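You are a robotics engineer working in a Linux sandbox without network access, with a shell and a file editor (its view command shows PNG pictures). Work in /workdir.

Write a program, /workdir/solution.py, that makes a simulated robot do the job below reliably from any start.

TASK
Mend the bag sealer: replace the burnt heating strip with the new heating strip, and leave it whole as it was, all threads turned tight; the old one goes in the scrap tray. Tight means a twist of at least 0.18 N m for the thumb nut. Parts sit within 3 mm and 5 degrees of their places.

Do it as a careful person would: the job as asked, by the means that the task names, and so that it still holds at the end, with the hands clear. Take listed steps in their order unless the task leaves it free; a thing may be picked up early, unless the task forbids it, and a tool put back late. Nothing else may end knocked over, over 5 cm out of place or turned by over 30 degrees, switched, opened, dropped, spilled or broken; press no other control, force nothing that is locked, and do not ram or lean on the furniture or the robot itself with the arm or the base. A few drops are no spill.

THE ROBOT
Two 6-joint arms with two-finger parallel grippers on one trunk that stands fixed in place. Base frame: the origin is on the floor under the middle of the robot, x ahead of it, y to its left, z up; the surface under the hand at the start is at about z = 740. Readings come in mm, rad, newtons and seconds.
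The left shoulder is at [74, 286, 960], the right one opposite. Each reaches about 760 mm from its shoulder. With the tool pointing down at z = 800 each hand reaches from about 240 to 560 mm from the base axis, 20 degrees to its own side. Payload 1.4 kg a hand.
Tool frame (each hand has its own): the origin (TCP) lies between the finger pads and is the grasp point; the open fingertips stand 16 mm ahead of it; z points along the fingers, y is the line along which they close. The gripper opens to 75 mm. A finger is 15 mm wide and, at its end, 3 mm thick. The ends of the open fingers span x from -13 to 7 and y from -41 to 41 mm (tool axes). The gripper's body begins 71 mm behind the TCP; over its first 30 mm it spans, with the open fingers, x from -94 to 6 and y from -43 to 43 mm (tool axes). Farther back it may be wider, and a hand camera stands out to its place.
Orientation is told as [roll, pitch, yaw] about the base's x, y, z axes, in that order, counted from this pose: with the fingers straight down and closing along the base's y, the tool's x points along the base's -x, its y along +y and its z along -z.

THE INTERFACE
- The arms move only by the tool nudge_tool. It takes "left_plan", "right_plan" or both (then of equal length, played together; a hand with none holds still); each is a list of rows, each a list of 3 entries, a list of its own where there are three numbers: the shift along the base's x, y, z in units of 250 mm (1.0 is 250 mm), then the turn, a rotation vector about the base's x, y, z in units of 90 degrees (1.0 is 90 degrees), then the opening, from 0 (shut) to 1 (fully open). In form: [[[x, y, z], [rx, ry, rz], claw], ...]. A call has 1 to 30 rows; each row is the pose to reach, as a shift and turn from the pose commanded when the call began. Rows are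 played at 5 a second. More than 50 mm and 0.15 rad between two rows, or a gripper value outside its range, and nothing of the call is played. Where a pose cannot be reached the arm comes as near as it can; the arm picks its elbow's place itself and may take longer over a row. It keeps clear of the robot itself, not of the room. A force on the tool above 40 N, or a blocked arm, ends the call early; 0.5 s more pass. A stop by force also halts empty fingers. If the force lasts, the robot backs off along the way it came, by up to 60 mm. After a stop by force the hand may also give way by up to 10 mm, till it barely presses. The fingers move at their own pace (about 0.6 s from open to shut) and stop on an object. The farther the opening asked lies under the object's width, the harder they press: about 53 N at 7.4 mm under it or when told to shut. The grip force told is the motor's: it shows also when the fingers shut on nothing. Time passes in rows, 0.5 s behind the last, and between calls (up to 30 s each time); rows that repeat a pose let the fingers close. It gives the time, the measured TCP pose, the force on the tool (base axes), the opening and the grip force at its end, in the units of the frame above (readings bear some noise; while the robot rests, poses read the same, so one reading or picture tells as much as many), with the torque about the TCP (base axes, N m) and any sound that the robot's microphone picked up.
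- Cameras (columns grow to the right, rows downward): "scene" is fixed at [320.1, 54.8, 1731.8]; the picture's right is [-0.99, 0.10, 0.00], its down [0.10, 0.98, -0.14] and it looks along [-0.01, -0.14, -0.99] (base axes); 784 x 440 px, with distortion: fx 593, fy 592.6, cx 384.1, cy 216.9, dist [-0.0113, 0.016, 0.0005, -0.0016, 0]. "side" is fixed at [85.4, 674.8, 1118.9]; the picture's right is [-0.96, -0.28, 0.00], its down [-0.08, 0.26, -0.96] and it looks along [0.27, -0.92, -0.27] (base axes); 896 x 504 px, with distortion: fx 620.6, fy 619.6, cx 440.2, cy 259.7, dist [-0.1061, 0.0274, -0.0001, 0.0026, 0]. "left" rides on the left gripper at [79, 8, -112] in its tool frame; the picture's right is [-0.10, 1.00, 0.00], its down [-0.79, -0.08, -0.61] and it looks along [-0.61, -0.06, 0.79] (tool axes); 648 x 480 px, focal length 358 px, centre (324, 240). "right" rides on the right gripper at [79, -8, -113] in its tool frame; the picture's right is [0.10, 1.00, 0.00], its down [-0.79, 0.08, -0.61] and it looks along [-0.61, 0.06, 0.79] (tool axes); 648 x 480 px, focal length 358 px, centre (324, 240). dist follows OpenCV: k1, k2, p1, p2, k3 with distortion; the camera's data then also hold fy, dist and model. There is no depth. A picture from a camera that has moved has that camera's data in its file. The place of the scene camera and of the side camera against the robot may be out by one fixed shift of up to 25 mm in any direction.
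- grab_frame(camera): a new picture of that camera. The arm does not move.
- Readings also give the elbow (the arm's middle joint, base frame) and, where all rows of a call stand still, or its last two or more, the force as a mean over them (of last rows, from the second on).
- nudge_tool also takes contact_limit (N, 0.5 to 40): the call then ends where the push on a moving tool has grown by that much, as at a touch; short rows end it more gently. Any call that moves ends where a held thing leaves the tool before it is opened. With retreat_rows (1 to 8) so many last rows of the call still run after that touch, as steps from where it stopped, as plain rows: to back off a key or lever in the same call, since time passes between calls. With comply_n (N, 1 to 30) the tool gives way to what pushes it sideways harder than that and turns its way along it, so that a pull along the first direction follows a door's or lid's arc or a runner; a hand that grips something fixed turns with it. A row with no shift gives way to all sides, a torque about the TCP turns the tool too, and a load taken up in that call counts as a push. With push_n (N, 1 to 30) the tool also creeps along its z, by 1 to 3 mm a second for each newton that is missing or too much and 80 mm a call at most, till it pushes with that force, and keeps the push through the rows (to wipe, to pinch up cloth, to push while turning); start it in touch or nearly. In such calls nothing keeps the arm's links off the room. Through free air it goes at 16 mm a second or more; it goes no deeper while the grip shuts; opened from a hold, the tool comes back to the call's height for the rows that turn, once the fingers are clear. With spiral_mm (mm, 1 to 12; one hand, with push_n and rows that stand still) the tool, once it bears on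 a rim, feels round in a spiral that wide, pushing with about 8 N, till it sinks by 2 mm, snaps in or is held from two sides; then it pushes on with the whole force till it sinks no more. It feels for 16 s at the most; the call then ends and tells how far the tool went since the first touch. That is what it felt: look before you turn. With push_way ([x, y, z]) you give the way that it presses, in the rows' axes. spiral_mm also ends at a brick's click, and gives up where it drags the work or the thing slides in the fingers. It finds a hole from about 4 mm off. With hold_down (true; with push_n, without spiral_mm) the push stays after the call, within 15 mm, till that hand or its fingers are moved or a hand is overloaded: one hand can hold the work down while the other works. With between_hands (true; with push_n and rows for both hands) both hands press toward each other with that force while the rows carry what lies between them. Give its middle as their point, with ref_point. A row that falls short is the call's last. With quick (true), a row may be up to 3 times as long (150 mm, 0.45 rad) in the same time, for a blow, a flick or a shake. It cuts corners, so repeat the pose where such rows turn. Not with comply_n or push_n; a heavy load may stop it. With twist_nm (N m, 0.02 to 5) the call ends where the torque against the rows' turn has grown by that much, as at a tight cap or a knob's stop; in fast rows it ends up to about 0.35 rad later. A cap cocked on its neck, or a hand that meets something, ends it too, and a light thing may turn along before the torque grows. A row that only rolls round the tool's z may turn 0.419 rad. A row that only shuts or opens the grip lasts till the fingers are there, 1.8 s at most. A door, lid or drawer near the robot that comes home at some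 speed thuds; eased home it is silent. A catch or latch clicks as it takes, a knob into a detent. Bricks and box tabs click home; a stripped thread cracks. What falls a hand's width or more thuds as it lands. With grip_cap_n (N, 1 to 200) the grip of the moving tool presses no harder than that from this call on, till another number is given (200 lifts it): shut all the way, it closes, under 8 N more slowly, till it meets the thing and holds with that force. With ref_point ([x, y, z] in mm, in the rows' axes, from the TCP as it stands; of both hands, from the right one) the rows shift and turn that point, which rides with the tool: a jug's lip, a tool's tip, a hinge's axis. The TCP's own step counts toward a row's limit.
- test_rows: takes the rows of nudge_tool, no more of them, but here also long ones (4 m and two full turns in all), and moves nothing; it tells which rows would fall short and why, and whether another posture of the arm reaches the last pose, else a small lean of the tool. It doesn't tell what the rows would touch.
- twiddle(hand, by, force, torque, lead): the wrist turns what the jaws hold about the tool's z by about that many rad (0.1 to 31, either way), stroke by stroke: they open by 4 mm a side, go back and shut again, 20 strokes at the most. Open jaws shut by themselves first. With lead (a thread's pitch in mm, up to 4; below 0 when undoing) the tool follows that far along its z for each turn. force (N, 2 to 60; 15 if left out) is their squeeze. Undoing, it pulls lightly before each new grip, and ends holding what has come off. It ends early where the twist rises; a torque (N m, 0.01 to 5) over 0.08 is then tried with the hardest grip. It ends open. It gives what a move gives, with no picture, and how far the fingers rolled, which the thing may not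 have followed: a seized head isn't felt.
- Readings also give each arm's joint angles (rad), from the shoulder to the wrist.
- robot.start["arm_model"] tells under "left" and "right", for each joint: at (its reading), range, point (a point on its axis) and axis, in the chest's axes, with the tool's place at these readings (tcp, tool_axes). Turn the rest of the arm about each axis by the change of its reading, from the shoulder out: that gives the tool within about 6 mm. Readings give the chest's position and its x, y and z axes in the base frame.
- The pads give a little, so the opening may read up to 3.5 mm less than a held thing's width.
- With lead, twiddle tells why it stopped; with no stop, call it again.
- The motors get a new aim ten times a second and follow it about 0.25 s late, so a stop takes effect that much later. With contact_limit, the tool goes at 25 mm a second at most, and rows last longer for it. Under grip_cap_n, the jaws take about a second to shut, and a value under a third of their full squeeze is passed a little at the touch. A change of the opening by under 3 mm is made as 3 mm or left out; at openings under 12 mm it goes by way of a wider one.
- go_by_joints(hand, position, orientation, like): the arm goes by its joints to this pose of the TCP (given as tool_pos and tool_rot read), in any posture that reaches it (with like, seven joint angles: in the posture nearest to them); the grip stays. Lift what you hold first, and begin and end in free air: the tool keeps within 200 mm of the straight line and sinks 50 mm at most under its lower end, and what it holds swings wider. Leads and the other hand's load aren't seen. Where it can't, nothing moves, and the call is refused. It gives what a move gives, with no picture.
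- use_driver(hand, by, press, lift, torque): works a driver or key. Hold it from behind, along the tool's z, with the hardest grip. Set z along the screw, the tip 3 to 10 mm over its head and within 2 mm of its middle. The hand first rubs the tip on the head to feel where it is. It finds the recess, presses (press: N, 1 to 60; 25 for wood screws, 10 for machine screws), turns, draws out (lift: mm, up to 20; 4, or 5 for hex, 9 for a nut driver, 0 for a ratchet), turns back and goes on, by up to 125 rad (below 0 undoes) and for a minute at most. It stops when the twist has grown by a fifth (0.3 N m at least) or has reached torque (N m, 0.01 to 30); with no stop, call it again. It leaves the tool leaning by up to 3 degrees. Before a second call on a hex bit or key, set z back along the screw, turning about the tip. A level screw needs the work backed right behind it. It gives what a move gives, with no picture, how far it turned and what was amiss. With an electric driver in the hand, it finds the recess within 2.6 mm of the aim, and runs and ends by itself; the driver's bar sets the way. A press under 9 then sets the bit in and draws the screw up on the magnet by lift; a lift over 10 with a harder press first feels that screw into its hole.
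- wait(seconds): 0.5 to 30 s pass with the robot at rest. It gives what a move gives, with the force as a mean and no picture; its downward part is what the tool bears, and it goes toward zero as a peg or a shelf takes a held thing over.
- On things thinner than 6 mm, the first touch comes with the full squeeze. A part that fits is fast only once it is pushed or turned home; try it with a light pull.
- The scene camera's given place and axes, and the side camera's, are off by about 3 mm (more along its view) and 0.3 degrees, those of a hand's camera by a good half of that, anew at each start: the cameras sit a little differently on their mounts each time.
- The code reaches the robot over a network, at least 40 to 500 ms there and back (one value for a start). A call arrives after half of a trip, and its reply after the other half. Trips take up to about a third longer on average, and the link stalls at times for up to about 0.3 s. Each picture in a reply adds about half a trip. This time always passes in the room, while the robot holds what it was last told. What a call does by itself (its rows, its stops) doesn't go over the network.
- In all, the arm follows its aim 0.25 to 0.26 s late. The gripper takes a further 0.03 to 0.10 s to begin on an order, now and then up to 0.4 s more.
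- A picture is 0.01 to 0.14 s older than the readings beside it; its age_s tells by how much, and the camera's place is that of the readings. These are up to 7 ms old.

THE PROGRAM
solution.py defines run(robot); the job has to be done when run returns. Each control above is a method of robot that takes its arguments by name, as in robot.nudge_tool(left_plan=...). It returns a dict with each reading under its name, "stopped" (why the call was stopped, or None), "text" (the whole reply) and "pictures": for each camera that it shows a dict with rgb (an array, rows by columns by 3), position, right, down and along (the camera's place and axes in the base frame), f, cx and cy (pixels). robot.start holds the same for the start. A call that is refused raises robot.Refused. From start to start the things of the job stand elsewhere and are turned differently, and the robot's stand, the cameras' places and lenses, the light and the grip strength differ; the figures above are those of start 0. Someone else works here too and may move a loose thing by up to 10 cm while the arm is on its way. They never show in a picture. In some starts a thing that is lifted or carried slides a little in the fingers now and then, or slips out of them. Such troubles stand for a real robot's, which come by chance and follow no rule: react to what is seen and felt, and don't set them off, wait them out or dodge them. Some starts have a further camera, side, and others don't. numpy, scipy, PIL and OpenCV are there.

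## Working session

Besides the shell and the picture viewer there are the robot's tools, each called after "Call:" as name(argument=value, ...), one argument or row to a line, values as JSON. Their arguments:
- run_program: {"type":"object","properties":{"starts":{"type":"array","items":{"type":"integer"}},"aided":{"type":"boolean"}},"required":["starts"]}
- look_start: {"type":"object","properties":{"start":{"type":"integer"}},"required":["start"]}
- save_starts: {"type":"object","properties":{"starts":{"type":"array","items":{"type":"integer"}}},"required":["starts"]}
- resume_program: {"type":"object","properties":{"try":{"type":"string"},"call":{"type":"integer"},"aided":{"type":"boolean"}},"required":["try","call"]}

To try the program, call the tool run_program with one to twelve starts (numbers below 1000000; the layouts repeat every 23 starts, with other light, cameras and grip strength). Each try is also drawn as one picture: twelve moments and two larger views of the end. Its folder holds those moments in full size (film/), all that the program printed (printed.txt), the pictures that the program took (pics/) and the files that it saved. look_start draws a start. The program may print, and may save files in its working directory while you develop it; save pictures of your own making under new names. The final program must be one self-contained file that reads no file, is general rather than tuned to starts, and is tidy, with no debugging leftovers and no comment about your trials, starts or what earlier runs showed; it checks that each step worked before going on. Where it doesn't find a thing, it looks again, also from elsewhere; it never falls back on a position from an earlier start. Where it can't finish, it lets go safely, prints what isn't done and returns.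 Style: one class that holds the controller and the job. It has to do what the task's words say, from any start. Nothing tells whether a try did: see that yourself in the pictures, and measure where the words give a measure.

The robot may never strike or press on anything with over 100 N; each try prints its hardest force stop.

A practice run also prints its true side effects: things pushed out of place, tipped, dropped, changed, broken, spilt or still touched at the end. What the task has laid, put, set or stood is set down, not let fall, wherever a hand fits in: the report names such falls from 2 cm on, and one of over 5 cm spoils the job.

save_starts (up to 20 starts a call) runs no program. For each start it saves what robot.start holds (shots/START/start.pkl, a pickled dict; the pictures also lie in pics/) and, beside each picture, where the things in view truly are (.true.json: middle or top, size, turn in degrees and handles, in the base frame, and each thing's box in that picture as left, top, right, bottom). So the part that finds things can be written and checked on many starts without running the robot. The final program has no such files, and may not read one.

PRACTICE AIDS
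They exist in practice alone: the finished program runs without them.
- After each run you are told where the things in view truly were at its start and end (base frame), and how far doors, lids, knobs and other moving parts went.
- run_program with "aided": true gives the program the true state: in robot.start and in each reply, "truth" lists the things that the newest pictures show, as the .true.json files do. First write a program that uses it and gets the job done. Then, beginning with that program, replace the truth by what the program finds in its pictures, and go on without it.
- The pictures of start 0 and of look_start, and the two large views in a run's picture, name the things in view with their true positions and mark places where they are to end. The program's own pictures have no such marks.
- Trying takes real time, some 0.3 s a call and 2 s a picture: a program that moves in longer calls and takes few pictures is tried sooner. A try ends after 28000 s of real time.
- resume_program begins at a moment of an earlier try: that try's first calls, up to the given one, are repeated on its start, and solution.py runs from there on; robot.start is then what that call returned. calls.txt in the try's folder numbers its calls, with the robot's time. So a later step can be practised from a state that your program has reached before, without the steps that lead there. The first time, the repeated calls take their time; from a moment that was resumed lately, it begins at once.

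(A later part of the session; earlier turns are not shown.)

```bash
cd /workdir && cat src/c_job.py
```

```text
# ---------------------------------------------------------------- the job

def part(title, pattern, model, half, depth, seat, catch, grips):
    """What is known of a part.

    half: half its length and width; depth: its height; seat: its place on the sealer;
    catch: how high over its seat it is when a stud begins to enter it.
    """
    is_round, radius = half[0] == half[1], max(half[1], depth / 2)
    xs = np.linspace(radius - half[0], half[0] - radius, 1 if radius == half[0] else 12)
    return SimpleNamespace(
        title=title, model=model, pattern=pattern, round=is_round, half=half, depth=depth, seat=frame(seat),
        catch=catch, grips=grips, opening=37 if half[1] > 12 else min(2 * half[1] + 11, 32),
        hole=np.array([0 if is_round else -STUD_X, 0, -depth / 2]),
        balls=np.array([(x, 0, -depth / 2, radius) for x in xs]),
        hull=box((-half[0], half[0]), (-half[1], half[1]), (-depth, 0)))


def bar_grips(depth):
    """Ways to hold a bar, the best first. Only level ones near its hole at -x can set it on the studs."""
    ways = [(lean, 0) for lean in (0, 10, -10, 20, 30)]
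    ways += [(lean, side * tilt) for lean in (0, 20) for tilt in (10, 15, 20, 24, 28) for side in (1, -1)]
    return [hand_pose((x, 0, 2 - depth + 0.12 * abs(tilt)), 0, lean, tilt)
            for x, some in ((35 - STUD_X, ways), (0, ways[:9]), (45, ways[:3])) for lean, tilt in some]


def attitudes(thing, material, colour):
    """The ways in which a part may lie, each described like a part: upright, on its side and on its back."""
    (a, b), c = thing.half, thing.depth / 2
    side, back = ((c, b), drum(0, a, (-c, c))[:, ::-1]), ((a, b), drum(0, a, (-c, c)))
    if not thing.round:
        side, back = ((a, c), box((-a, a), (-c, c), (-b, b))), ((a, b), box((-a, a), (-b, b), (-c, c)))
    ways = [thing]
    for half, corners in (side, back):
        depth = np.ptp(corners[:, 2])
        grips = [hand_pose((0, 0, -depth / 2), 0, lean) @ frame((0, 0, 4)) for lean in (-10, 25, -30, 40, 10)]
        pattern, model = slab(material, *half, 10, thing.pattern.cell), contour_model(corners - depth / 2 * UP, colour)
        ways.append(part(thing.title, pattern, model, half, depth, (0, 0, 0), 0,
                         grips if thing.round else bar_grips(min(depth, 14))))
    return ways


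def hinged(hole, tilt, yaw):
    """The turn of a part about its hole that lifts its far end and swings it sideways."""
    return frame(hole, turn([0, 0, yaw]) @ turn([0, -tilt, 0])) @ frame(-hole)


def sloped(point, yaw, slope):
    """The pose of a part whose x rises at that angle."""
    return flat(point, yaw) @ frame(axes=turn([0, -slope, 0]))


def aligned(pose, other):
    """Of a symmetric part's two equal poses, the one whose x points more like the other's."""
    return pose @ flat((0, 0, 0), np.pi * (pose[:3, 0] @ other[:3, 0] < 0))


def is_tilted(tool):
    return abs(tool[2, 1]) > 7 * DEG


def lead(angle):
    return PITCH * angle / (2 * np.pi)


def nut_grip(lean, tilt=0):
    return hand_pose((-1, 0, 5 * np.sin(lean * DEG) + 0.12 * abs(tilt) - 10.5), 0, lean, tilt)


TURNING_GRIPS = [nut_grip(lean) for lean in (15, 10, 20, 25, 5, 30, 0, 35)]
NUT_GRIPS = TURNING_GRIPS + [nut_grip(42), nut_grip(-15)] + [    # the further ones get a nut out of a corner
    nut_grip(lean, side * tilt) for tilt in (12, 20) for lean in (40, 25, 10) for side in (1, -1)]
PARTS = dict(
    old=part("burnt strip", PATTERNS["old"], old_strip_model, (118, 7), 9, (0, 0, 9), 21, bar_grips(9)),
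    new=part("new strip", PATTERNS["new"], new_strip_model, (118, 7), 9, (0, 0, 9), 21, bar_grips(9)),
    cover=part("strip cover", PATTERNS["cover"], cover_model, (123, 12), 11, (0, 0, 12), 12.5, bar_grips(11)),
    rear=part("rear nut", PATTERNS["nut"], nut_model, (13, 13), 14, (-STUD_X, 0, 26), 9.5, NUT_GRIPS),
    front=part("front nut", PATTERNS["nut"], nut_model, (13, 13), 14, (STUD_X, 0, 26), 9.5, NUT_GRIPS))
ATTITUDES = {name: attitudes(PARTS[name], *looks) for name, looks in dict(
    old=("burnt", DARK), new=("cream", CREAM), cover=("steel", ANY), rear=("dark", DARK), front=("dark", DARK)).items()}
NUTS = ("front", "rear")
HOMES = dict(left=[hand_pose((230, 400, 975), 0.4)],    # the first hides least; the last is safest from the lever
             right=[hand_pose((x, y, 975), yaw) for x, y, yaw in ((235, -340, 0), (215, -280, 0.6), (195, -220, 0.6))])
HOVER, OVER_STUDS = 28.0, 42.0
BACK = frame((0, 0, -50))    # a tool pose drawn back from what it holds
SINK = 12.0                  # how far a hole is sent down over the top of its stud
TIGHT = 0.33                 # N m; well over the twist asked, since friction blurs the reading
WORK_AREA = (375, -50), (245, 590)    # its middle, and half its depth and width
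TRAYS = ("spares", "scrap")
TRAY_WALLS = ([((-160, y - 2, -4), (160, y + 2, 12)) for y in (-53, 53)]
              + [((x - 2, -55, -4), (x + 2, 55, 12)) for x in (-158, 158)])
SCRAP_SPOTS = ((0, 0, 0), (0, 20, 0), (0, -20, 0), (0, 0, 10), (0, 0, -10),    # x, y and degrees in the tray
               (20, 20, 0), (20, -20, 0), (-20, 20, 0), (-20, -20, 0))


class Setback(Exception):
    """A step went wrong and can be tried again."""


TROUBLES = Setback, ValueError, cv2.error    # the last two come of a picture that gives nothing to work on


class Mender:
    """The controller and the job."""

    def __init__(self, robot):
        self.robot, self.state = robot, robot.start
        self.opening = dict(left=75.0, right=75.0)
        self.sent = {hand: self.reading(hand) for hand in SIDE}    # the reading that the last command stands for
        self.camera = {hand: inv(self.reading(hand)) @ make_view(robot.start["pictures"][hand]).pose for hand in SIDE}
        self.mount = {hand: np.zeros(3) for hand in SIDE}    # how far each hand's camera sits from its given place
        self.correction = np.eye(4)                          # from the scene camera's given place to its true one
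        self.anchor = None                                   # the sealer's pose when that was last worked out
        # Each arm's joint offsets, then the sealer's x, y and yaw, with their covariance.
        self.belief = np.zeros(15)
        self.doubt = np.diag(np.r_[np.tile([1.2, 1.5, 1.8, 2.5, 1.5, 3.0], 2) * DEG, 0, 0, 0] ** 2)
        self.waiting = {hand: arm_balls(hand, HOMES[hand][0], 75) for hand in SIDE}    # each arm when it is at home
        self.parts = dict(PARTS)                             # each part in its present attitude
        self.lying = {}                                      # poses of the trays and of the loose parts
        self.fitted = {"old": 0.0, "cover": 0.0, "rear": 0.0, "front": 0.0}    # each one's height over its seat
        self.tight = set()                                   # the nuts that have been put back and tightened
        self.held = None
        self.stray = None                                    # a part that has slipped and lies where it fell
        self.buried = False                                  # whether the burnt strip may lie under the loose cover
        self.last = {}                                       # where each loose part was last seen or held
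        self.searched = []                                   # where a close look didn't find the fallen part
        self.reserved = {}                                   # spots kept free for bars that are still on the sealer
        self.overviews = []
        self.surveyed = False
        self.tries = 0                                       # how often the present step has gone wrong

    # ------------------------------------------------------------ where the hands and the things are

    def reading(self, hand):
        axes = Rotation.from_euler("xyz", self.state[f"{hand}_tool_rot"]).as_matrix() @ DOWN
        return frame(self.state[f"{hand}_tool_pos"], axes)

    def bent(self, hand, reading, belief=None):
        first = 0 if hand == "left" else 6
        return bend(hand, reading, (self.belief if belief is None else belief)[first:first + 6])

    def tool(self, hand):
        reading = self.reading(hand)
        return self.bent(hand, reading) @ reading

    def aim(self, hand):
        return self.bent(hand, self.sent[hand]) @ self.sent[hand]

    def as_read(self, hand, pose):
        return inv(self.bent(hand, inv(self.bent(hand, pose)) @ pose)) @ pose

    def sealer(self, belief=None):
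        x, y, yaw = (self.belief if belief is None else belief)[12:]
        return flat((x, y, TABLE + RAIL), yaw)

    def place_of(self, name):
        if name in self.fitted:
            return raised(self.sealer() @ self.parts[name].seat, self.fitted[name])
        return self.lying[name]

    def sealer_blocks(self):
        sealer = self.sealer()
        return [(sealer, (-188, -43, -RAIL), (132, 43, -2)), (sealer, (-110, 0, -65), (60, 54, -25)),
                (sealer, (-194, -32, 0), (-152, 32, 50)),
                (sealer @ frame((-172, 0, 37), turn([0, 40 * DEG, 0])), (-340, -26, -24), (0, 26, 26))]

    def blocks(self, but=(), studs=False):
        """What stands in the way, the table first, apart from the parts named."""
        parts = [name for name in [*self.fitted, *self.lying] if name in PARTS and name not in but]
        return ([(np.eye(4), (0, -900, 0), (1000, 900, TABLE - 2))] + self.sealer_blocks()
                + [(self.place_of(name), self.parts[name].hull[0], self.parts[name].hull[-1]) for name in parts]
                + [(self.lying[tray], low, high) for tray in TRAYS if tray in self.lying for low, high in TRAY_WALLS]
                + [(self.sealer(), (x - 3, -3, 0), (x + 3, 3, STUD_TOP)) for x in (-STUD_X, STUD_X) if studs])

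    def room(self, hand, pose, opening, blocks, held=None):
        """How far the arm, and a part that it holds, keep from the things at a pose; below 0 where it can't get."""
        ease = linkage(hand, pose)[2]
        if ease < -25:
            return ease
        reading = self.as_read(hand, pose)
        own, other = arm_balls(hand, reading, opening), self.waiting[OTHER[hand]]
        apart = (cdist(own[:, :3], other[:, :3]) - own[:, 3:] - other[:, 3]).min()
        ease = min(linkage(hand, reading)[2], gap(own[:-5], BODY), apart - 15)
        room = ease if ease < 0 else gap(arm_balls(hand, pose, opening), blocks)
        if held:
            balls = np.vstack([self.parts[held.name].balls + (shift, 0, 0, 0) for shift in held.shifts])
            balls[:, :3] = at(pose @ held.pose, balls[:, :3])
            room = min(room, gap(balls, blocks + BODY) + 4)
        return room

    def held_by(self, hand):
        return self.held if self.held and self.held.hand == hand else None

    # ------------------------------------------------------------ moving

    def play(self, hand, poses, openings=None, touching=False, **options):
        """Take a hand through poses, five a second. Returns why the robot stopped, if it did.

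        What the hand falls short in free air is made up for from the next move on: wholly after a
        long move, where it is sag, and in part after a short one, where it is mostly friction.
        """
        openings = np.broadcast_to(self.opening[hand] if openings is None else openings, len(poses))
        self.opening[hand] = float(openings[-1])
        for first in range(0, len(poses), 22):
            sent, aims = self.sent[hand], [self.as_read(hand, pose) for pose in poses[first:first + 22]]
            steps = [step_to(sent, aim) for aim in aims]
            rows = [[(step[:3] / 250).tolist(), (step[3:] / (90 * DEG)).tolist(), float(opening) / 75]
                    for step, opening in zip(steps, openings[first:])]
            try:
                self.state = self.robot.nudge_tool(**{f"{hand}_plan": rows}, **options)
            except self.robot.Refused as refusal:
                raise Setback(f"the {hand} arm refused a move: {refusal}") from refusal
            share = np.r_[np.full(3, min(1, 0.4 + np.linalg.norm(steps[-1][:3]) / 120)), 1, 1, 1]
            share = 1 if self.state["stopped"] else 0 if touching else share
            self.sent[hand] = stepped(aims[-1], share * step_to(aims[-1], self.reading(hand)))
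            if self.state["stopped"] or np.linalg.norm(step_to(aims[-1], self.reading(hand))[:3]) > 25:
                break
        self.check_grip()
        return self.state["stopped"]

    def check_grip(self):
        if self.held and self.state[f"{self.held.hand}_grip_width"] < 2 * self.parts[self.held.name].half[1] - 6.5:
            self.last[self.held.name] = self.tool(self.held.hand) @ self.held.pose
            self.stray, self.held = self.held.name, None
            self.lying.pop(self.stray, None)
            raise Setback(f"the {self.parts[self.stray].title} slipped out of the fingers")

    def go(self, hand, pose, opening=None, step=35.0, **options):
        return self.play(hand, between(self.aim(hand), pose, step) + [pose], opening, **options)

    def off(self, hand, pose):
        """From the fingertips to where they would be at a pose."""
        return at(pose, TIP) - at(self.tool(hand), TIP)

    def settle(self, hand, pose, within, opening=None, step=12.0):
        for _ in range(4):
            self.go(hand, pose, opening, step)
            if np.linalg.norm(self.off(hand, pose)[:2]) < within:
                break

    def set_fingers(self, hand, opening):
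        self.play(hand, [self.aim(hand)] * 3, opening, True)

    def rise(self, hand, height, step):
        """Raise a hand from where it is; close to the robot's body, also away from that."""
        tool = self.tool(hand)
        self.go(hand, frame((0.5 * height * (tool[0, 3] < 205), 0, height)) @ tool, step=step)

    def aloft(self, hand, pose):
        """The pose lifted over the sealer, and drawn in as far as the arm needs for that."""
        pose = raised(pose, max(0, TABLE + RAIL + 70 - at(pose, TIP)[2]))
        inward = np.array([60, 300 * SIDE[hand], pose[2, 3]]) - pose[:3, 3]
        ways = [frame(inward * k / np.linalg.norm(inward)) @ pose for k in range(0, 120, 10)]
        return next((way for way in ways if linkage(hand, self.as_read(hand, way))[2] > 0), pose)

    def route(self, hand, start, goal, opening, held):
        """The shortest way through free air that has room, else the roomiest one, as poses; or None."""
        blocks = self.blocks([held.name] if held else [], True)
        room = partial(self.room, hand, opening=opening, blocks=blocks, held=held)

        def wanted(pose):
            """The hand strays by a centimetre on its way, but hardly when it goes straight up or down."""
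            return min(22, *(there + 0.6 * np.linalg.norm(step_to(end, pose) * (1, 1, 0, 60, 60, 60))
                             for end, there in ends))

        side, ends = SIDE[hand], [(end, room(end) - 2) for end in (start, goal)]
        least, up, over = min(0, ends[0][1]), self.aloft(hand, start), self.aloft(hand, goal)
        inward = flat((60, 300 * side, 0), -0.4 * side) @ frame((-60, -300 * side, 0))
< truncated lines 271-999 >
...d else 55 * DEG * np.sign(facing @ take.pose[:3, 0])
            if not -36 < (lean + angle) / DEG < 46:
                continue
            height = thing.half[0] * np.sin(abs(angle)) + thing.depth / 2 * (np.cos(angle) - 2)
            for spot, yaw in product(spots[::len(spots) // 60 + 1], np.arange(0, 360, 45) * DEG):
                pose = sloped(spot[:3, 3] + height * UP, yaw, angle) @ frame(thing.depth / 2 * UP)
                if (self.room(take.hand, pose @ take.grip, thing.opening, blocks) > 18
                        and self.can_carry(name, take, pose)):
                    return SimpleNamespace(take=take, pose=pose, spot=spot)
        return None

    def way_to_pass(self, name):
        """A way to take a toppled bar, and the poses in which the hands hold it together from two of its sides."""
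        thing, blocks = self.parts[name], self.blocks([name], True)
        roll = (90 if thing.depth == PARTS[name].depth else 45) * DEG
        for take, z, x, yaw, lean in product(self.takes(name, thing.grips[:5]),
                                             (900, 950, 1000), (350, 300, 400), (0, 15, -15), (15, 0, 30)):
            sides = {hand: flat((x, 0, z), yaw * DEG) @ frame(axes=turn([-roll * SIDE[hand], 0, 0])) for hand in SIDE}
            pose = sides[OTHER[take.hand]] @ frame(PARTS[name].depth / 2 * UP)
            tools = {take.hand: sides[take.hand] @ frame(thing.depth / 2 * UP) @ take.grip,
                     OTHER[take.hand]: pose @ hand_pose((60, 0, -PARTS[name].depth - 2), 0, lean)}
            left, right = (arm_balls(hand, tools[hand], 50) for hand in SIDE)
            if ((np.linalg.norm(left[:, None, :3] - right[:, :3], axis=-1) - left[:, 3:] - right[:, 3]).min() > 20
                    and all(min(linkage(hand, tool)[2], self.room(hand, tool, 50, blocks)) > 20
                            for hand in SIDE for tool in (tools[hand], tools[hand] @ BACK))):
                return SimpleNamespace(take=take, pose=pose, tools=tools)
        return None

    def pass_over(self, way):
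        """Give the held bar to the other hand, which takes it by the face that may be its top."""
        name, giver, taker = self.held.name, self.held.hand, OTHER[self.held.hand]
        self.travel(giver, way.tools[giver])
        self.settle(giver, way.tools[giver], 3)
        self.travel(taker, way.tools[taker] @ BACK, 50, alone=False)
        self.settle(taker, way.tools[taker], 3)
        taken = self.shut_on(PARTS[name], taker)
        if taken:
            self.parts[name] = PARTS[name]
            self.hold(name, taker, way.pose)
            self.stray = name
        free = giver if taken else taker
        self.set_fingers(free, 50)
        self.go(free, way.tools[free] @ BACK, step=12.0)
        if not taken:
            raise Setback(f"the {taker} hand missed the {PARTS[name].title}")

    def recover(self):
        """Move the fallen part to a free spot, and turn it over on the way if it has toppled."""
        name = self.stray
        self.drag_out(name)
        facing = self.examine(name)
        way = not self.is_fit(name) and (self.way_to_roll(name, facing) if name in NUTS else self.way_to_pass(name))
        if not way:
            level_holds = [SimpleNamespace(hand=hand, grip=self.parts[name].grips[0]) for hand in SIDE]
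            return self.park(name, self.ways_to_goal(name) if self.is_fit(name) else level_holds)
        self.grasp(name, way.take.hand, self.approach(name, way.take))
        self.lift()
        if name in NUTS:
            self.put(way.pose)
            self.lying[name] = way.spot
        else:
            self.pass_over(way)
            self.set_aside()

    # ------------------------------------------------------------ nuts

    def swing(self, plan, point, yaw, opening, pace=0.22, **options):
        """Set the fingers, then turn the hand about a nut's axis to a yaw, by so many radians a row."""
        middle = (plan.low + plan.high) / 2
        now = middle + wrap(yaw_of(self.aim(plan.hand) @ inv(plan.grip)) - middle)
        yaws = np.linspace(now, yaw, int(abs(yaw - now) / pace) + 2)[1:]
        poses = [self.aim(plan.hand)] + [flat(point, each) @ plan.grip for each in [*yaws, yaw]]
        stopped = self.play(plan.hand, poses, opening, opening < 26, quick=pace > 0.14, **options)
        if opening < 26 and self.state[f"{plan.hand}_grip_width"] < 21:
            raise Setback("the fingers missed the nut")
        return stopped

    def comes_off(self, name, hand, pose):
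        """Pull lightly at the gripped nut at that pose, and tell whether it has left its stud; it is then held."""
        before, aim = self.tool(hand), self.aim(hand)
        for pull, rise in ((10, 2.5), (18, 9)):
            self.go(hand, raised(aim, pull), step=2.5, touching=True)
            if -self.off(hand, before)[2] < rise:
                self.go(hand, aim, step=4.0, touching=True)
                return False
        self.hold(name, hand, self.tool(hand) @ inv(before) @ pose)
        del self.fitted[name]
        return True

    def unscrew(self, name):
        """Turn a nut off its stud and put it on the table."""
        plan = self.plan_turning(name)
        hand, thing = plan.hand, self.parts[name]
        self.reserve_spots()
        _, spot = self.way_to_park(name, [plan])
        point = self.approach(name, plan)[:3, 3]
        if self.fitted[name] == THREAD:    # it has fallen back, and jams unless the thread takes it first
            self.swing(plan, point, plan.high, thing.opening)
            self.swing(plan, point, plan.low, 17)
            self.fitted[name] -= lead(plan.high - plan.low)
        for _ in range(60):
            self.swing(plan, point, plan.low, thing.opening)
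            rise = min(lead(plan.high - plan.low), THREAD - self.fitted[name])
            self.fitted[name] += rise
            point = point + rise * UP
            self.swing(plan, point, plan.high, 17)
            if self.fitted[name] > THREAD - 0.4 and self.comes_off(name, hand, flat(point, plan.high)):
                self.go(hand, raised(plan.pose @ plan.grip, HOVER + THREAD))
                return self.put(spot)
        raise Setback(f"the {thing.title} doesn't come off")

    def start_nut(self, name, plan):
        """Set the held nut on its stud and give it a first turn. Returns the middle of its seat."""
        self.travel(plan.hand, raised(plan.pose, HOVER) @ inv(self.held.pose))
        goal = self.onto_stud(self.sight(plan.pose), 0)
        seat = goal[:3, 3] - self.held_off(goal)[0] * (1, 1, 0)
        self.swing(SimpleNamespace(**{**vars(plan), "grip": inv(self.held.pose)}), seat - 2 * UP, plan.low, 0, 0.09)
        self.held, self.fitted[name] = None, THREAD
        return seat

    def moment(self, hand):
        return self.state[f"{hand}_moment"][2]

    def tighten(self, plan, point, twist):
        """Turn the nut on in small steps, till the reading of its twist comes up to that much. Returns the highest."""
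        self.swing(plan, point, plan.high, self.parts["front"].opening)
        highest = 0.0
        for yaw in np.arange(plan.high, plan.low, -4 * DEG)[1:16]:
            self.swing(plan, point, yaw, 17)
            highest = max(highest, self.moment(plan.hand))
            if highest > twist:
                break
        return highest

    def screw_on(self, name):
        """Put a nut back and turn it tight."""
        plan, thing = self.plan_turning(name), self.parts[name]
        if name in self.fitted:
            seat = self.approach(name, plan)[:3, 3] - self.fitted[name] * UP
        else:
            self.fetch(name, [plan])
            seat = self.start_nut(name, plan)
        idle, twist = [], TIGHT
        for stroke in range(80):
            self.swing(plan, seat + self.fitted[name] * UP, plan.high, thing.opening)
            self.fitted[name] = max(0.0, self.fitted[name] - lead(plan.high - plan.low))
            point = seat + self.fitted[name] * UP
            stopped = self.swing(plan, point - (0 if stroke else 5) * UP, plan.low, 17, twist_nm=0.2)
            if stroke == 1 and self.comes_off(name, plan.hand, flat(point, plan.low)):
                raise Setback(f"the thread doesn't take the {thing.title}")
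            friction = max(0.0, np.median(idle)) if len(idle) > 2 else 0.05
            if not stopped and self.moment(plan.hand) < friction + 0.2:
                idle.append(self.moment(plan.hand))
                continue
            reached = self.tighten(plan, point, friction + twist) - friction
            if reached > twist:
                self.let_go(plan.hand, thing.opening)
                self.tight.add(name)
                return
            if reached > 0.18 and not self.fitted[name]:    # the fingers slip on the seated nut
                twist = max(0.24, twist - 0.04)
        raise Setback(f"the {thing.title} doesn't get tight")

    # ------------------------------------------------------------ onto the studs

    def sight(self, goal):
        """Look at the held part and the sealer together. Returns the goal on the sealer as the hand has it."""
        thing, view = self.parts[self.held.name], self.look(self.held.hand)
        if not self.see_held(view):
            self.held.shifts = [0] if thing.round else [-80, 30]    # it needs room for wherever it may have slid
            raise Setback(f"the {thing.title} sits askew in the fingers")
        seat = self.see_sealer(view) @ thing.seat
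        yaw = yaw_of(goal) + (0 if thing.round else wrap(2 * (yaw_of(seat) - yaw_of(goal))) / 2)
        return level(seat @ flat((0, 0, 0), yaw - yaw_of(seat)), thing.hole)

    def held_off(self, goal):
        """From the held part to a goal: the shift of its near hole, and the turn."""
        pose, hole = self.tool(self.held.hand) @ self.held.pose, self.parts[self.held.name].hole
        return at(goal, hole) - at(pose, hole), wrap(yaw_of(goal) - yaw_of(pose))

    def over(self, goal, height, tilt=0.0, yaw=0.0):
        """The held part's pose with its near hole that high over a goal, and its far end lifted and turned."""
        return raised(goal, height) @ hinged(self.parts[self.held.name].hole, tilt, yaw)

    def carry(self, poses, **options):
        """Take the held part through poses."""
        hand, poses = self.held.hand, [pose @ inv(self.held.pose) for pose in poses]
        return self.play(hand, between(self.aim(hand), poses[0], 3.0) + poses[1:] + poses[-1:], **options)

    def onto_stud(self, goal, tilt):
        """Bring the held part's near hole down over its stud. Returns the goal, seen anew.

        The aim is corrected on the way down, as the joints' friction then stays the same. A part that
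        bears on the stud sticks there, so after a miss it is lifted and aimed a little aside.
        """
        thing = self.parts[self.held.name]
        look = (lambda pose: pose) if thing.round else self.sight
        for attempt in range(18):
            aside = frame(0.75 * np.sqrt(max(0, attempt - 1)) * turn([0, 0, 2.4 * attempt])[:, 0])
            for height in (13, 9, 6, 3)[bool(attempt):]:
                self.carry([aside @ self.over(goal, thing.catch + height, tilt)])
                goal = look(goal) if height == 9 else goal
            if np.linalg.norm(self.held_off(aside @ goal)[0][:2]) < 1.3 or attempt % 3 == 2:
                self.carry([aside @ self.over(goal, thing.catch - 7, tilt)], touching=True)
                if -self.held_off(goal)[0][2] < thing.catch - 1:
                    self.carry([self.over(goal, thing.catch - SINK, tilt)], touching=True)
                    goal = look(goal)
                    off = self.held_off(goal)[0]
                    if -off[2] < thing.catch - (2.5 if thing.round else 5.5) and np.linalg.norm(off[:2]) < 4:
                        return goal
            self.carry([self.over(goal, thing.catch + 18, tilt)], touching=True)
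            goal = self.sight(goal) if thing.round else goal
        raise Setback(f"the {thing.title} doesn't go onto its stud")

    def onto_studs(self, goal):
        """Set the held bar on the studs: the near hole first, then, once it is in line, the far one.

        Returns the goal, seen anew.
        """
        tilt, height, trim = 5 * DEG, self.parts[self.held.name].catch - SINK, 0.0
        goal = self.onto_stud(self.sight(goal), tilt)
        for _ in range(6):
            astray = self.held_off(goal)[1]
            if abs(astray) < 0.2 * DEG:
                break
            trim += 0.8 * astray
            self.carry([self.over(goal, height, tilt, trim)], touching=True)
            goal = self.sight(goal)
        lowering = [self.over(goal, height, each, trim) for each in np.linspace(tilt, 0.5 * DEG, 6)]
        feeling = [self.over(goal, height, (0.5 - 2.5 * k) * DEG, (2 - k) * DEG * np.sin(3 * np.pi * k))
                   for k in np.linspace(0, 1, 19)[1:]]
        self.carry(lowering + feeling, touching=True)
        self.carry([self.over(goal, -3, -0.5 * DEG)], touching=True)
        return self.sight(goal)

    def is_seated(self, seat, pose):
        """Whether both holes of a bar at that pose are down on the studs."""
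        holes = box((-STUD_X, STUD_X), (0,), (0,))
        off = at(inv(seat) @ pose, holes) - holes
        return abs(off[:, :2]).max() < 4 and off[:, 2].max() < 5

    def check_seat(self, name, pose):
        """From its far end, see that a bar lies flat at that pose, in doubt from a second side too."""
        thing = self.parts[name]
        for swing in (0, 30):
            view = self.look_at("front" if pose[:3, 0] @ self.sealer()[:3, 0] > 0 else "rear", swing=swing)
            seat = aligned(self.see_sealer(view) @ thing.seat, pose)
            guesses = [seat @ hinged(thing.hole, tilt, 0) for tilt in (0, thing.catch / 2 / STUD_X)]
            found = max((locate(view, thing.model, guess, (1, 1, 1, 0.5, 2, 3), thing.hole, 2, 4) for guess in guesses),
                        key=lambda found: found.share)
            if found.share > 0.55 and self.is_seated(seat, found.pose):
                return
            if found.share > 0.8:
                break
        del self.fitted[name]
        self.lying[name], self.stray = found.pose, name
        raise Setback(f"the {thing.title} isn't down on both studs")

    def install(self, name):
        """Put a bar onto the studs."""
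        end = self.fetch(name, self.ways_to_goal(name))
        for _ in range(3):
            self.travel(end.hand, raised(end.pose, OVER_STUDS) @ inv(self.held.pose))
            goal = self.onto_studs(end.pose)
            if self.is_seated(goal, self.tool(end.hand) @ self.held.pose):
                self.fitted[name] = 0.0
                self.let_go(end.hand, self.parts[name].opening)
                return self.check_seat(name, goal)
            self.rise(end.hand, OVER_STUDS, 4.0)
        raise Setback(f"the {self.parts[name].title} doesn't go down on both studs")
```

```bash
cd /workdir && sed -n 268,640p src/c_job.py
```

```text
        side, ends = SIDE[hand], [(end, room(end) - 2) for end in (start, goal)]
        least, up, over = min(0, ends[0][1]), self.aloft(hand, start), self.aloft(hand, goal)
        inward = flat((60, 300 * side, 0), -0.4 * side) @ frame((-60, -300 * side, 0))
        hubs = [hand_pose((x, y, 930), yaw)
                for x, y in ((310, 150 * side), (300, 300 * side), (330, 0), self.belief[12:14])
                for yaw in (-0.5 * side, yaw_of(goal) + np.pi, yaw_of(start) + np.pi)]
        hubs += [inward @ up, inward @ over]
        best = (-np.inf, None)
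        for stops in [[goal], [up, goal], [over, goal], [up, over, goal]] + [[up, hub, over, goal] for hub in hubs]:
            rooms = np.array([(room(pose), wanted(pose)) for leg in zip([start] + stops, stops)
                              for pose in between(*leg, 15)])
            spare = (rooms[:, 0] - rooms[:, 1]).min()
            if rooms[:, 0].min() > least and spare > best[0] + 1:
                best = spare, stops
            if best[0] >= 0:
                break
        stops = best[1]
        if best[0] < -8 and ends[1][1] > least - 2:
            targets = random_poses(hand, 200, self.tries)
            stops = detour(start, goal, lambda pose: room(pose) > max(least, wanted(pose) - 8), targets) or stops
        return stops and [pose for leg in zip([start] + stops, stops) for pose in between(*leg) + [leg[1]]]

    def travel(self, hand, goal, opening=None, alone=True):
        """Take a hand to a pose through free air; alone, once the other one is out of the way."""
        if alone:
            self.go_home([OTHER[hand]])
        if opening and opening < self.opening[hand] - 10:
            self.set_fingers(hand, opening)
        held = self.held_by(hand)
        width = 2 * self.parts[held.name].half[1] if held else opening or self.opening[hand]
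        poses = self.route(hand, self.aim(hand), goal, width, held)
        if not poses:
            raise Setback(f"no free way for the {hand} hand")
        if self.play(hand, poses, opening) or np.linalg.norm(self.off(hand, goal)) > 20:
            raise Setback(f"the {hand} arm was stopped on its way")

    def home(self, hand):
        """Where a hand waits: turned and shifted as far as it, and what it holds, need to clear the sealer's lever."""
        room = partial(self.room, hand, opening=75, blocks=self.sealer_blocks(), held=self.held_by(hand))
        ways = [stepped(home, np.r_[0, 0, 0, yaw * UP]) for home in HOMES[hand] for yaw in (0, 0.6, -0.6, 1.2, -1.2)]
        return ways[0] if room(ways[0]) > 30 else max(ways, key=lambda way: min(room(way), 30))

    def go_home(self, hands=SIDE):
        for hand in hands:
            home = self.home(hand)
            self.waiting[hand] = arm_balls(hand, home, 75)
            if np.linalg.norm(self.off(hand, home)) > 30:
                self.travel(hand, home, alone=False)

    def lower(self, hand, pose):
        """Go down to a pose, pressing with a few newtons at most. Returns how far above it the hand came to rest."""
        extra = 0
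        for _ in range(3):
            self.go(hand, raised(pose, -extra), step=4.0, touching=True, contact_limit=15)
            above = -self.off(hand, pose)[2]
            if above < 1.8 or extra >= 8:
                break
            extra = min(8, extra + above)
        return above

    # ------------------------------------------------------------ seeing

    def look(self, hand):
        view = make_view(self.robot.grab_frame(camera=hand)["pictures"][hand])
        view.hand, view.reading = hand, view.pose @ inv(self.camera[hand])
        self.aim_view(view)
        view.blind |= shade(view, [at(view.tool, hull) for hull in finger_hulls(self.state[f"{hand}_grip_width"])], 3)
        view.blind |= behind_stand(view.pose[:3, 3], rays_of(view))
        return view

    def aim_view(self, view):
        view.tool = self.bent(view.hand, view.reading) @ view.reading
        view.pose = view.tool @ frame(self.mount[view.hand]) @ self.camera[view.hand]

    def find_mount(self, hand):
        """Measure how the hand's camera sits, by where it sees the open fingertips."""
        view = make_view(self.robot.grab_frame(camera=hand)["pictures"][hand])
        view.pose = self.camera[hand]
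        model = finger_model(self.state[f"{hand}_grip_width"])
        found = locate(view, model, np.eye(4), (2, 2, 2, 0.01, 0.01, 0.01), span=4)
        if found.share > 0.3:
            self.mount[hand] = -found.pose[:3, 3]

    def sealer_edges(self):
        bar = next((name for name in ("cover", "new", "old") if name in self.fitted), None)
        return sealer_model(bar, {end: 26 + self.fitted[name] if name in self.fitted else None
                                  for end, name in ((-1, "rear"), (1, "front"))}, "old" in self.fitted)

    def see_sealer(self, view, span=8):
        """Find the sealer in a hand's view and learn the arm's offsets from it. Returns its pose in that view."""
        guess, hand = self.sealer(), view.hand
        about = np.array([np.clip(at(inv(guess), view.tool[:3, 3])[0], -STUD_X, STUD_X), 0, 0])
        few_edges = "cover" in self.fitted and "old" not in self.fitted
        spread = (15, 15, 0.5, 0.2, 0.2, 4) if few_edges else (15, 15, 6, 3, 3, 4)
        found = locate(view, self.sealer_edges(), guess, spread, about, span, min(span // 5, 8))
        if found.share < 0.6:
            if span < 30:
                return self.see_sealer(view, 32)
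            raise Setback("the sealer isn't where it was")
        as_read = inv(self.bent(hand, view.reading)) @ found.pose

        def miss(belief):
            seen = self.bent(hand, view.reading, belief) @ as_read
            return twist(frame(-about) @ inv(self.sealer(belief)) @ seen @ frame(about))

        now = miss(self.belief)
        slopes = np.column_stack([(miss(self.belief + 1e-5 * e) - now) / 1e-5 for e in np.eye(15)])
        noise = found.doubt + np.diag(np.r_[0.6, 0.6, 0.8, np.full(3, 0.25 * DEG)] ** 2)
        self.doubt += np.diag(np.r_[np.full(12, 0.03 * DEG), 0.2, 0.2, 0.05 * DEG] ** 2)
        if now @ np.linalg.solve(slopes @ self.doubt @ slopes.T + noise, now) > 30:
            self.doubt[12:, 12:] += np.diag([20, 20, 5 * DEG]) ** 2
        gain = self.doubt @ slopes.T @ np.linalg.inv(slopes @ self.doubt @ slopes.T + noise)
        self.belief -= gain @ now
        self.doubt -= gain @ slopes @ self.doubt
        self.aim_view(view)
        return self.bent(hand, view.reading) @ as_read

    def match_part(self, view, name, guess, span):
        """Fit a part that lies near the guess, by the end that is under the hand.

        A fallen one may lie aslant. The bare outline of a toppled one tells little of its
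        distance, so it is kept at the height and slope of the guess.
        """
        thing = self.parts[name]
        about = (min(0, 28 - thing.half[0]), 0, 0)
        spin, swing = (0.01, 0) if thing.round else (5, span // 4) if about[0] else (90, 3 * span)
        slack = (8, 10, 5) if name == self.stray else (2.5, 0.6, 0.6)
        found = locate(view, thing.model, guess, (15, 15, *slack, spin), about, span, swing)
        if thing is not PARTS[name]:
            pose, eye = guess @ flat((0, 0, 0), yaw_of(found.pose) - yaw_of(guess)), view.pose[:3, 3]
            ray, offset = at(found.pose, about) - eye, at(pose, about) - eye
            found.pose = frame(ray * offset[2] / ray[2] - offset) @ pose
        return found

    def see_part(self, view, name, guess):
        for span in (8, 30):
            found = self.match_part(view, name, guess, span)
            if found.share > 0.6:
                return found.pose
        raise Setback(f"the {self.parts[name].title} isn't where it was")

    def see_held(self, view):
        """Measure how the part sits in the fingers, and hide it from what else is sought in the view.

        It is taken to sit about as it was grasped, unless a pose further from that fits clearly better.
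        Tells whether it was found.
        """
        held, thing = self.held, self.parts[self.held.name]
        guess, about = view.tool @ held.grasped, at(inv(held.grasped), TIP)
        priors = ([(1.5, 0.6, 1, 1, 1.5, 0.01), (6, 0.8, 5, 2, 15, 0.01)] if thing.round else
                  [(3, 0.5, 1.5, 1.5, 1.2, 0.3), (15, 0.6, 4, 2, 10, 0.6)])
        found, slid = (locate(view, thing.model, guess, spread, about, 2 * spread[0]) for spread in priors)
        if slid.share > max(found.share + 0.1, 0.55):
            found, held.grasped = slid, inv(view.tool) @ slid.pose
        if found.share > 0.45:
            held.pose = inv(view.tool) @ found.pose
        view.blind |= shade(view, [at(view.tool @ held.pose, drum(0, 13, (-14, 0)) if thing.round else thing.hull)])
        return found.share > 0.45

    def look_at(self, end, height=45, swing=0, inward=0):
        """A view of the sealer's front or rear end, by the hand on that side."""
        hand, nut = "left" if end == "front" else "right", at(self.sealer(), self.parts[end].seat[:3, 3])
        yaw = np.arctan2(nut[1] - 300 * SIDE[hand], nut[0] - 60)
        for back in range(inward, 200, 10):
            way = hand_pose(nut + height * UP - back * turn([0, 0, yaw])[:, 0], yaw - swing * DEG * SIDE[hand], 15)
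            if self.room(hand, way, 75, self.blocks()) > 15:
                self.travel(hand, way, 75)
                return self.look(hand)
        raise Setback(f"the sealer's {end} end is out of reach")

    def look_down(self):
        """The scene camera's view, with the arms and what they hold marked as hidden."""
        view = make_view(self.robot.grab_frame(camera="scene")["pictures"]["scene"])
        view.pose = self.correction @ view.pose
        for hand in SIDE:
            balls = arm_balls(hand, self.tool(hand), 75)
            view.blind |= shade(view, [ball[:3] + box(*[(-ball[3], ball[3])] * 3) for ball in balls])
        if self.held:
            view.blind |= shade(view, [at(self.tool(self.held.hand) @ self.held.pose, self.parts[self.held.name].hull)])
        return view

    def other_views(self, moving):
        """Further views of the table: the scene camera's again and, if they may move, the hands' from above it."""
        yield self.look_down()
        for hand in SIDE if moving else ():
            for x, y in ((270, 420), (290, 250), (290, 80), (430, 250), (430, 80), (400, -80)):
                station = hand_pose((x, y * SIDE[hand], 930), np.arctan2((y - 300) * SIDE[hand], x - 60), 20)
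                if self.room(hand, station, 75, self.blocks()) > 25:
                    self.travel(hand, station, 75)
                    yield self.look(hand)

    def spot_sealer(self, view, shown=0.0):
        """The sealer's pose in a view of the table that shows at least that share of it, or None."""
        yaws = np.arange(0, 360, 4) * DEG
        for place in search(view, PATTERNS["sealer"], TABLE + RAIL, (450, -100), (200, 280), yaws):
            found = locate(view, self.sealer_edges(), place, (10, 10, 12, 0.3, 0.3, 3), span=10, swing=3)
            if found.share > 0.4 and found.visible > shown:
                return found.pose
        return None

    def spot_tray(self, view, name):
        """A tray's pose in a view of the table, or None."""
        places = search(view, PATTERNS[name], TABLE + 12, (370, 0), (230, 420), np.arange(0, 180, 2) * DEG)
        return raised(places[0], -8) if places else None

    def tray_moved(self, name):
        """Whether a tray's colour shows beside the place where it was."""
        tray = self.lying[name]
        places, maps, seen = top_view(self.look_down(), TABLE + 10, tray[:2, 3], 300, 5)
        beyond = (abs(at(inv(tray), places)[..., :2]) - (160, 55)).max(-1)
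        return (maps[PATTERNS[name].zones[0][0]] * seen)[(beyond > 12) & (beyond < 110)].sum() * 5 ** 2 > 1000

    def floor_at(self, point):
        """The height of what a loose part lies on there."""
        trays = [self.lying[name] for name in TRAYS if name in self.lying]
        return TABLE + 4 * any(np.all(abs(at(inv(tray), point)[:2]) < (160, 55)) for tray in trays)

    def rest(self, name, pose):
        """How a loose part comes to lie at about that pose, on whatever is under it."""
        thing = self.parts[name]
        xs = np.linspace(-1, 1, 61) * (1 if thing.round else thing.half[0])
        points = at(pose, np.outer(xs, (1, 0, 0)))
        tops = np.full(len(xs), self.floor_at(pose[:3, 3]))
        for block, low, high in self.blocks([name]):
            local = at(inv(block), points)[:, :2]
            under = np.all((local > low[:2]) & (local < high[:2]), axis=1) & (block[2, 2] > 0.99)
            tops[under] = np.maximum(tops[under], block[2, 3] + high[2])
        slope = 0 if thing.round else min(np.linspace(-0.6, 0.6, 121), key=lambda slope: (tops - slope * xs).max())
        foot = *pose[:2, 3], (tops - slope * xs).max()
        return sloped(foot, yaw_of(pose), np.arctan(slope)) @ frame(thing.depth * UP)

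    def spot_part(self, view, name):
        """What may be a loose part in a view of the table; of like ones, that nearest to where it was scores best.

        One that has fallen may also lean on the sealer or lie on it, and needn't be upright. The rail's
        edges look like the outline of a toppled bar, so a match along them counts half.
        """
        fallen, attitude = name == self.stray, self.parts[name]
        others = [at(self.place_of(other), thing.hull) for other, thing in self.parts.items()
                  if other in self.lying or other in self.fitted and thing.round] + self.searched * fallen
        body = [at(pose, box(*zip(low, high))) for pose, low, high in self.sealer_blocks()]
        matches = []
        for thing, height in product(ATTITUDES[name], (2, RAIL / 2, RAIL + 5)) if fallen else [(attitude, 2)]:
            self.parts[name] = thing
            hidden = shade(view, others + body[0 if height == 2 else 2:], 0)
            open_view = SimpleNamespace(**{**vars(view), "blind": view.blind | hidden})
            for place in search(open_view, thing.pattern, TABLE + height + thing.depth, *WORK_AREA,
                                [0] if thing.round else np.arange(0, 180, max(2, 200 // thing.half[0])) * DEG):
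                guess = self.rest(name, place)
                if abs(guess[2, 3] - place[2, 3]) < 25:
                    found = locate(open_view, thing.model, guess, (5, 5, 0.5, 0.1, 0.1, 2),
                                   span=6, swing=0 if thing.round else 2)
                    along_rail = height > 2 and abs(found.pose[:3, 0] @ self.sealer()[:3, 1]) < 3 * DEG
                    share = found.share * min(1, 2.5 * found.visible)
                    share /= 2 if along_rail and name not in NUTS and thing is not PARTS[name] else 1
                    distance = np.linalg.norm((found.pose - self.last.get(name, found.pose))[:2, 3])
                    if share > (0.6 if thing.round else 0.35):
                        matches.append(SimpleNamespace(
                            thing=thing, pose=found.pose, sure=share > 0.55 and (fallen or distance < 140),
                            score=share + 0.3 * (thing is PARTS[name]) - 0.12 * np.log(10 + distance)))
        self.parts[name] = attitude
        return matches

    def find_part(self, name):
        """Find a loose part. A weak match, or one far from where it lay, counts only once all views are tried."""
        if name in self.lying:
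            self.last[name] = self.lying.pop(name)
        matches = []
        for view in chain(self.overviews, self.other_views(True)):
            matches += self.spot_part(view, name)
            if any(match.sure for match in matches):
                break
        if not matches:
            self.searched = []
            raise Setback(f"the {self.parts[name].title} isn't to be seen")
        best = max(matches, key=lambda match: (match.sure, match.score))
        self.parts[name], self.lying[name] = best.thing, aligned(best.pose, self.last.get(name, best.pose))

    def find_tray(self, name):
        self.lying[name] = self.seek(f"{name} tray", lambda view: self.spot_tray(view, name))

    def seek(self, title, spot, moving=True):
        """A thing's pose, from the first view in which that function spots it."""
        for view in chain(self.overviews, self.other_views(moving)):
            pose = spot(view)
            if pose is not None:
                return pose
        raise Setback(f"the {title} isn't to be seen")

    def look_over(self):
        """With both hands out of the way, take each camera's view of the table. Returns the sealer's pose there."""
        self.go_home()
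        self.overviews = [self.look_down()] + [self.look(hand) for hand in SIDE]
        return self.seek("sealer", self.spot_sealer, False)

    def follow_sealer(self, seen):
        """Take over the sealer's pose as seen from above, if it differs from the one last worked out."""
        ends = box((-STUD_X, STUD_X), (0,), (0,))
        if self.anchor is None or abs(at(seen, ends) - at(self.anchor, ends))[:, :2].max() > 6:
            self.anchor, self.belief[12:] = None, (*seen[:2, 3], yaw_of(seen))
            self.doubt[12:, 12:] += np.diag([25, 25, DEG]) ** 2

    def glance(self):
        """Take over the sealer's pose from the scene camera, if the arms don't hide it."""
        seen = self.spot_sealer(self.look_down(), 0.5)
        if seen is not None:
            self.follow_sealer(seen)

    def find_sealer(self):
        """Find the sealer, and by it the scene camera's place.

        At first, and after it has moved, close looks at both its ends tell how the arms are off.
        """
        seen = self.look_over()
        self.follow_sealer(seen)
        if self.anchor is None:
            for end in NUTS:
                self.see_sealer(self.look_at(end, 70, 15 * (self.tries % 3), 30 + 10 * (self.tries % 4)), 60)
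                self.see_sealer(self.look_at(end, 45, 35 - 10 * (self.tries % 4)), 32)
            seen = self.look_over()
        self.anchor = self.sealer()
        change = self.anchor @ inv(level(seen, (0, 0, 0)))
        self.correction, self.overviews[0].pose = change @ self.correction, change @ self.overviews[0].pose

    def find_things(self):
        """Find the sealer, the trays and the loose parts anew."""
        self.find_sealer()
        for name in TRAYS:
            self.find_tray(name)
        for name in sorted(PARTS.keys() - self.fitted.keys(), key=lambda name: (name == self.stray, name)):
            if not (name == "old" and self.buried):
                self.find_part(name)
        if self.stray in NUTS:    # it may have fallen back onto its stud
            seat = self.sealer() @ self.parts[self.stray].seat
            if np.linalg.norm((self.lying[self.stray] - seat)[:3, 3]) < 9:
                del self.lying[self.stray]
                self.fitted[self.stray], self.stray = THREAD, None

    def survey(self):
        """Find the things, and learn how the cameras and the arms are off."""
        for hand in SIDE:
            self.go(hand, HOMES[hand][-1], 75)
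        self.glance()
        self.go_home()
        for hand in SIDE:
            self.find_mount(hand)
        self.find_things()
        self.surveyed = True

    # ------------------------------------------------------------ planning

    def hover(self, name, pose):
        """How high a part has to be over that pose to be carried freely."""
        return OVER_STUDS if pose[2, 3] > TABLE + RAIL and not self.parts[name].round else HOVER

    def room_at_part(self, hand, name, pose, grip, opening):
        """The room that a hand has around a part and above it, the table apart; none if it can't see it from there."""
        eye = (raised(pose @ grip, HOVER) @ self.camera[hand])[:3, 3]
        near_end = at(grip, TIP) * (1, 0, 0) - (min(40, self.parts[name].half[0]), 0, 0)
        if behind_stand(eye, at(pose, near_end) - eye):
            return -50
        blocks = self.blocks(PARTS if pose[2, 3] > TABLE + RAIL else [name], name == self.stray)[1:]
        room, above = self.room(hand, pose @ grip, opening, blocks), raised(pose @ grip, self.hover(name, pose))
        return room if room < 0 else min(room, self.room(hand, above, opening, blocks))

    def way_to_hold(self, hand, name, pose, grip, margin=1.5):
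        """Of the equal turns of a part at a pose, a roomy one in which the hand can hold it by that grip, or None.

        The cover is kept the same way round unless that leaves hardly any room.
        """
        ways, best = [pose @ flat((0, 0, 0), np.pi * k) for k in (0, 1)], None
        if self.parts[name].round:
            yaw = np.arctan2(pose[1, 3] - 300 * SIDE[hand], pose[0, 3] - 60)
```

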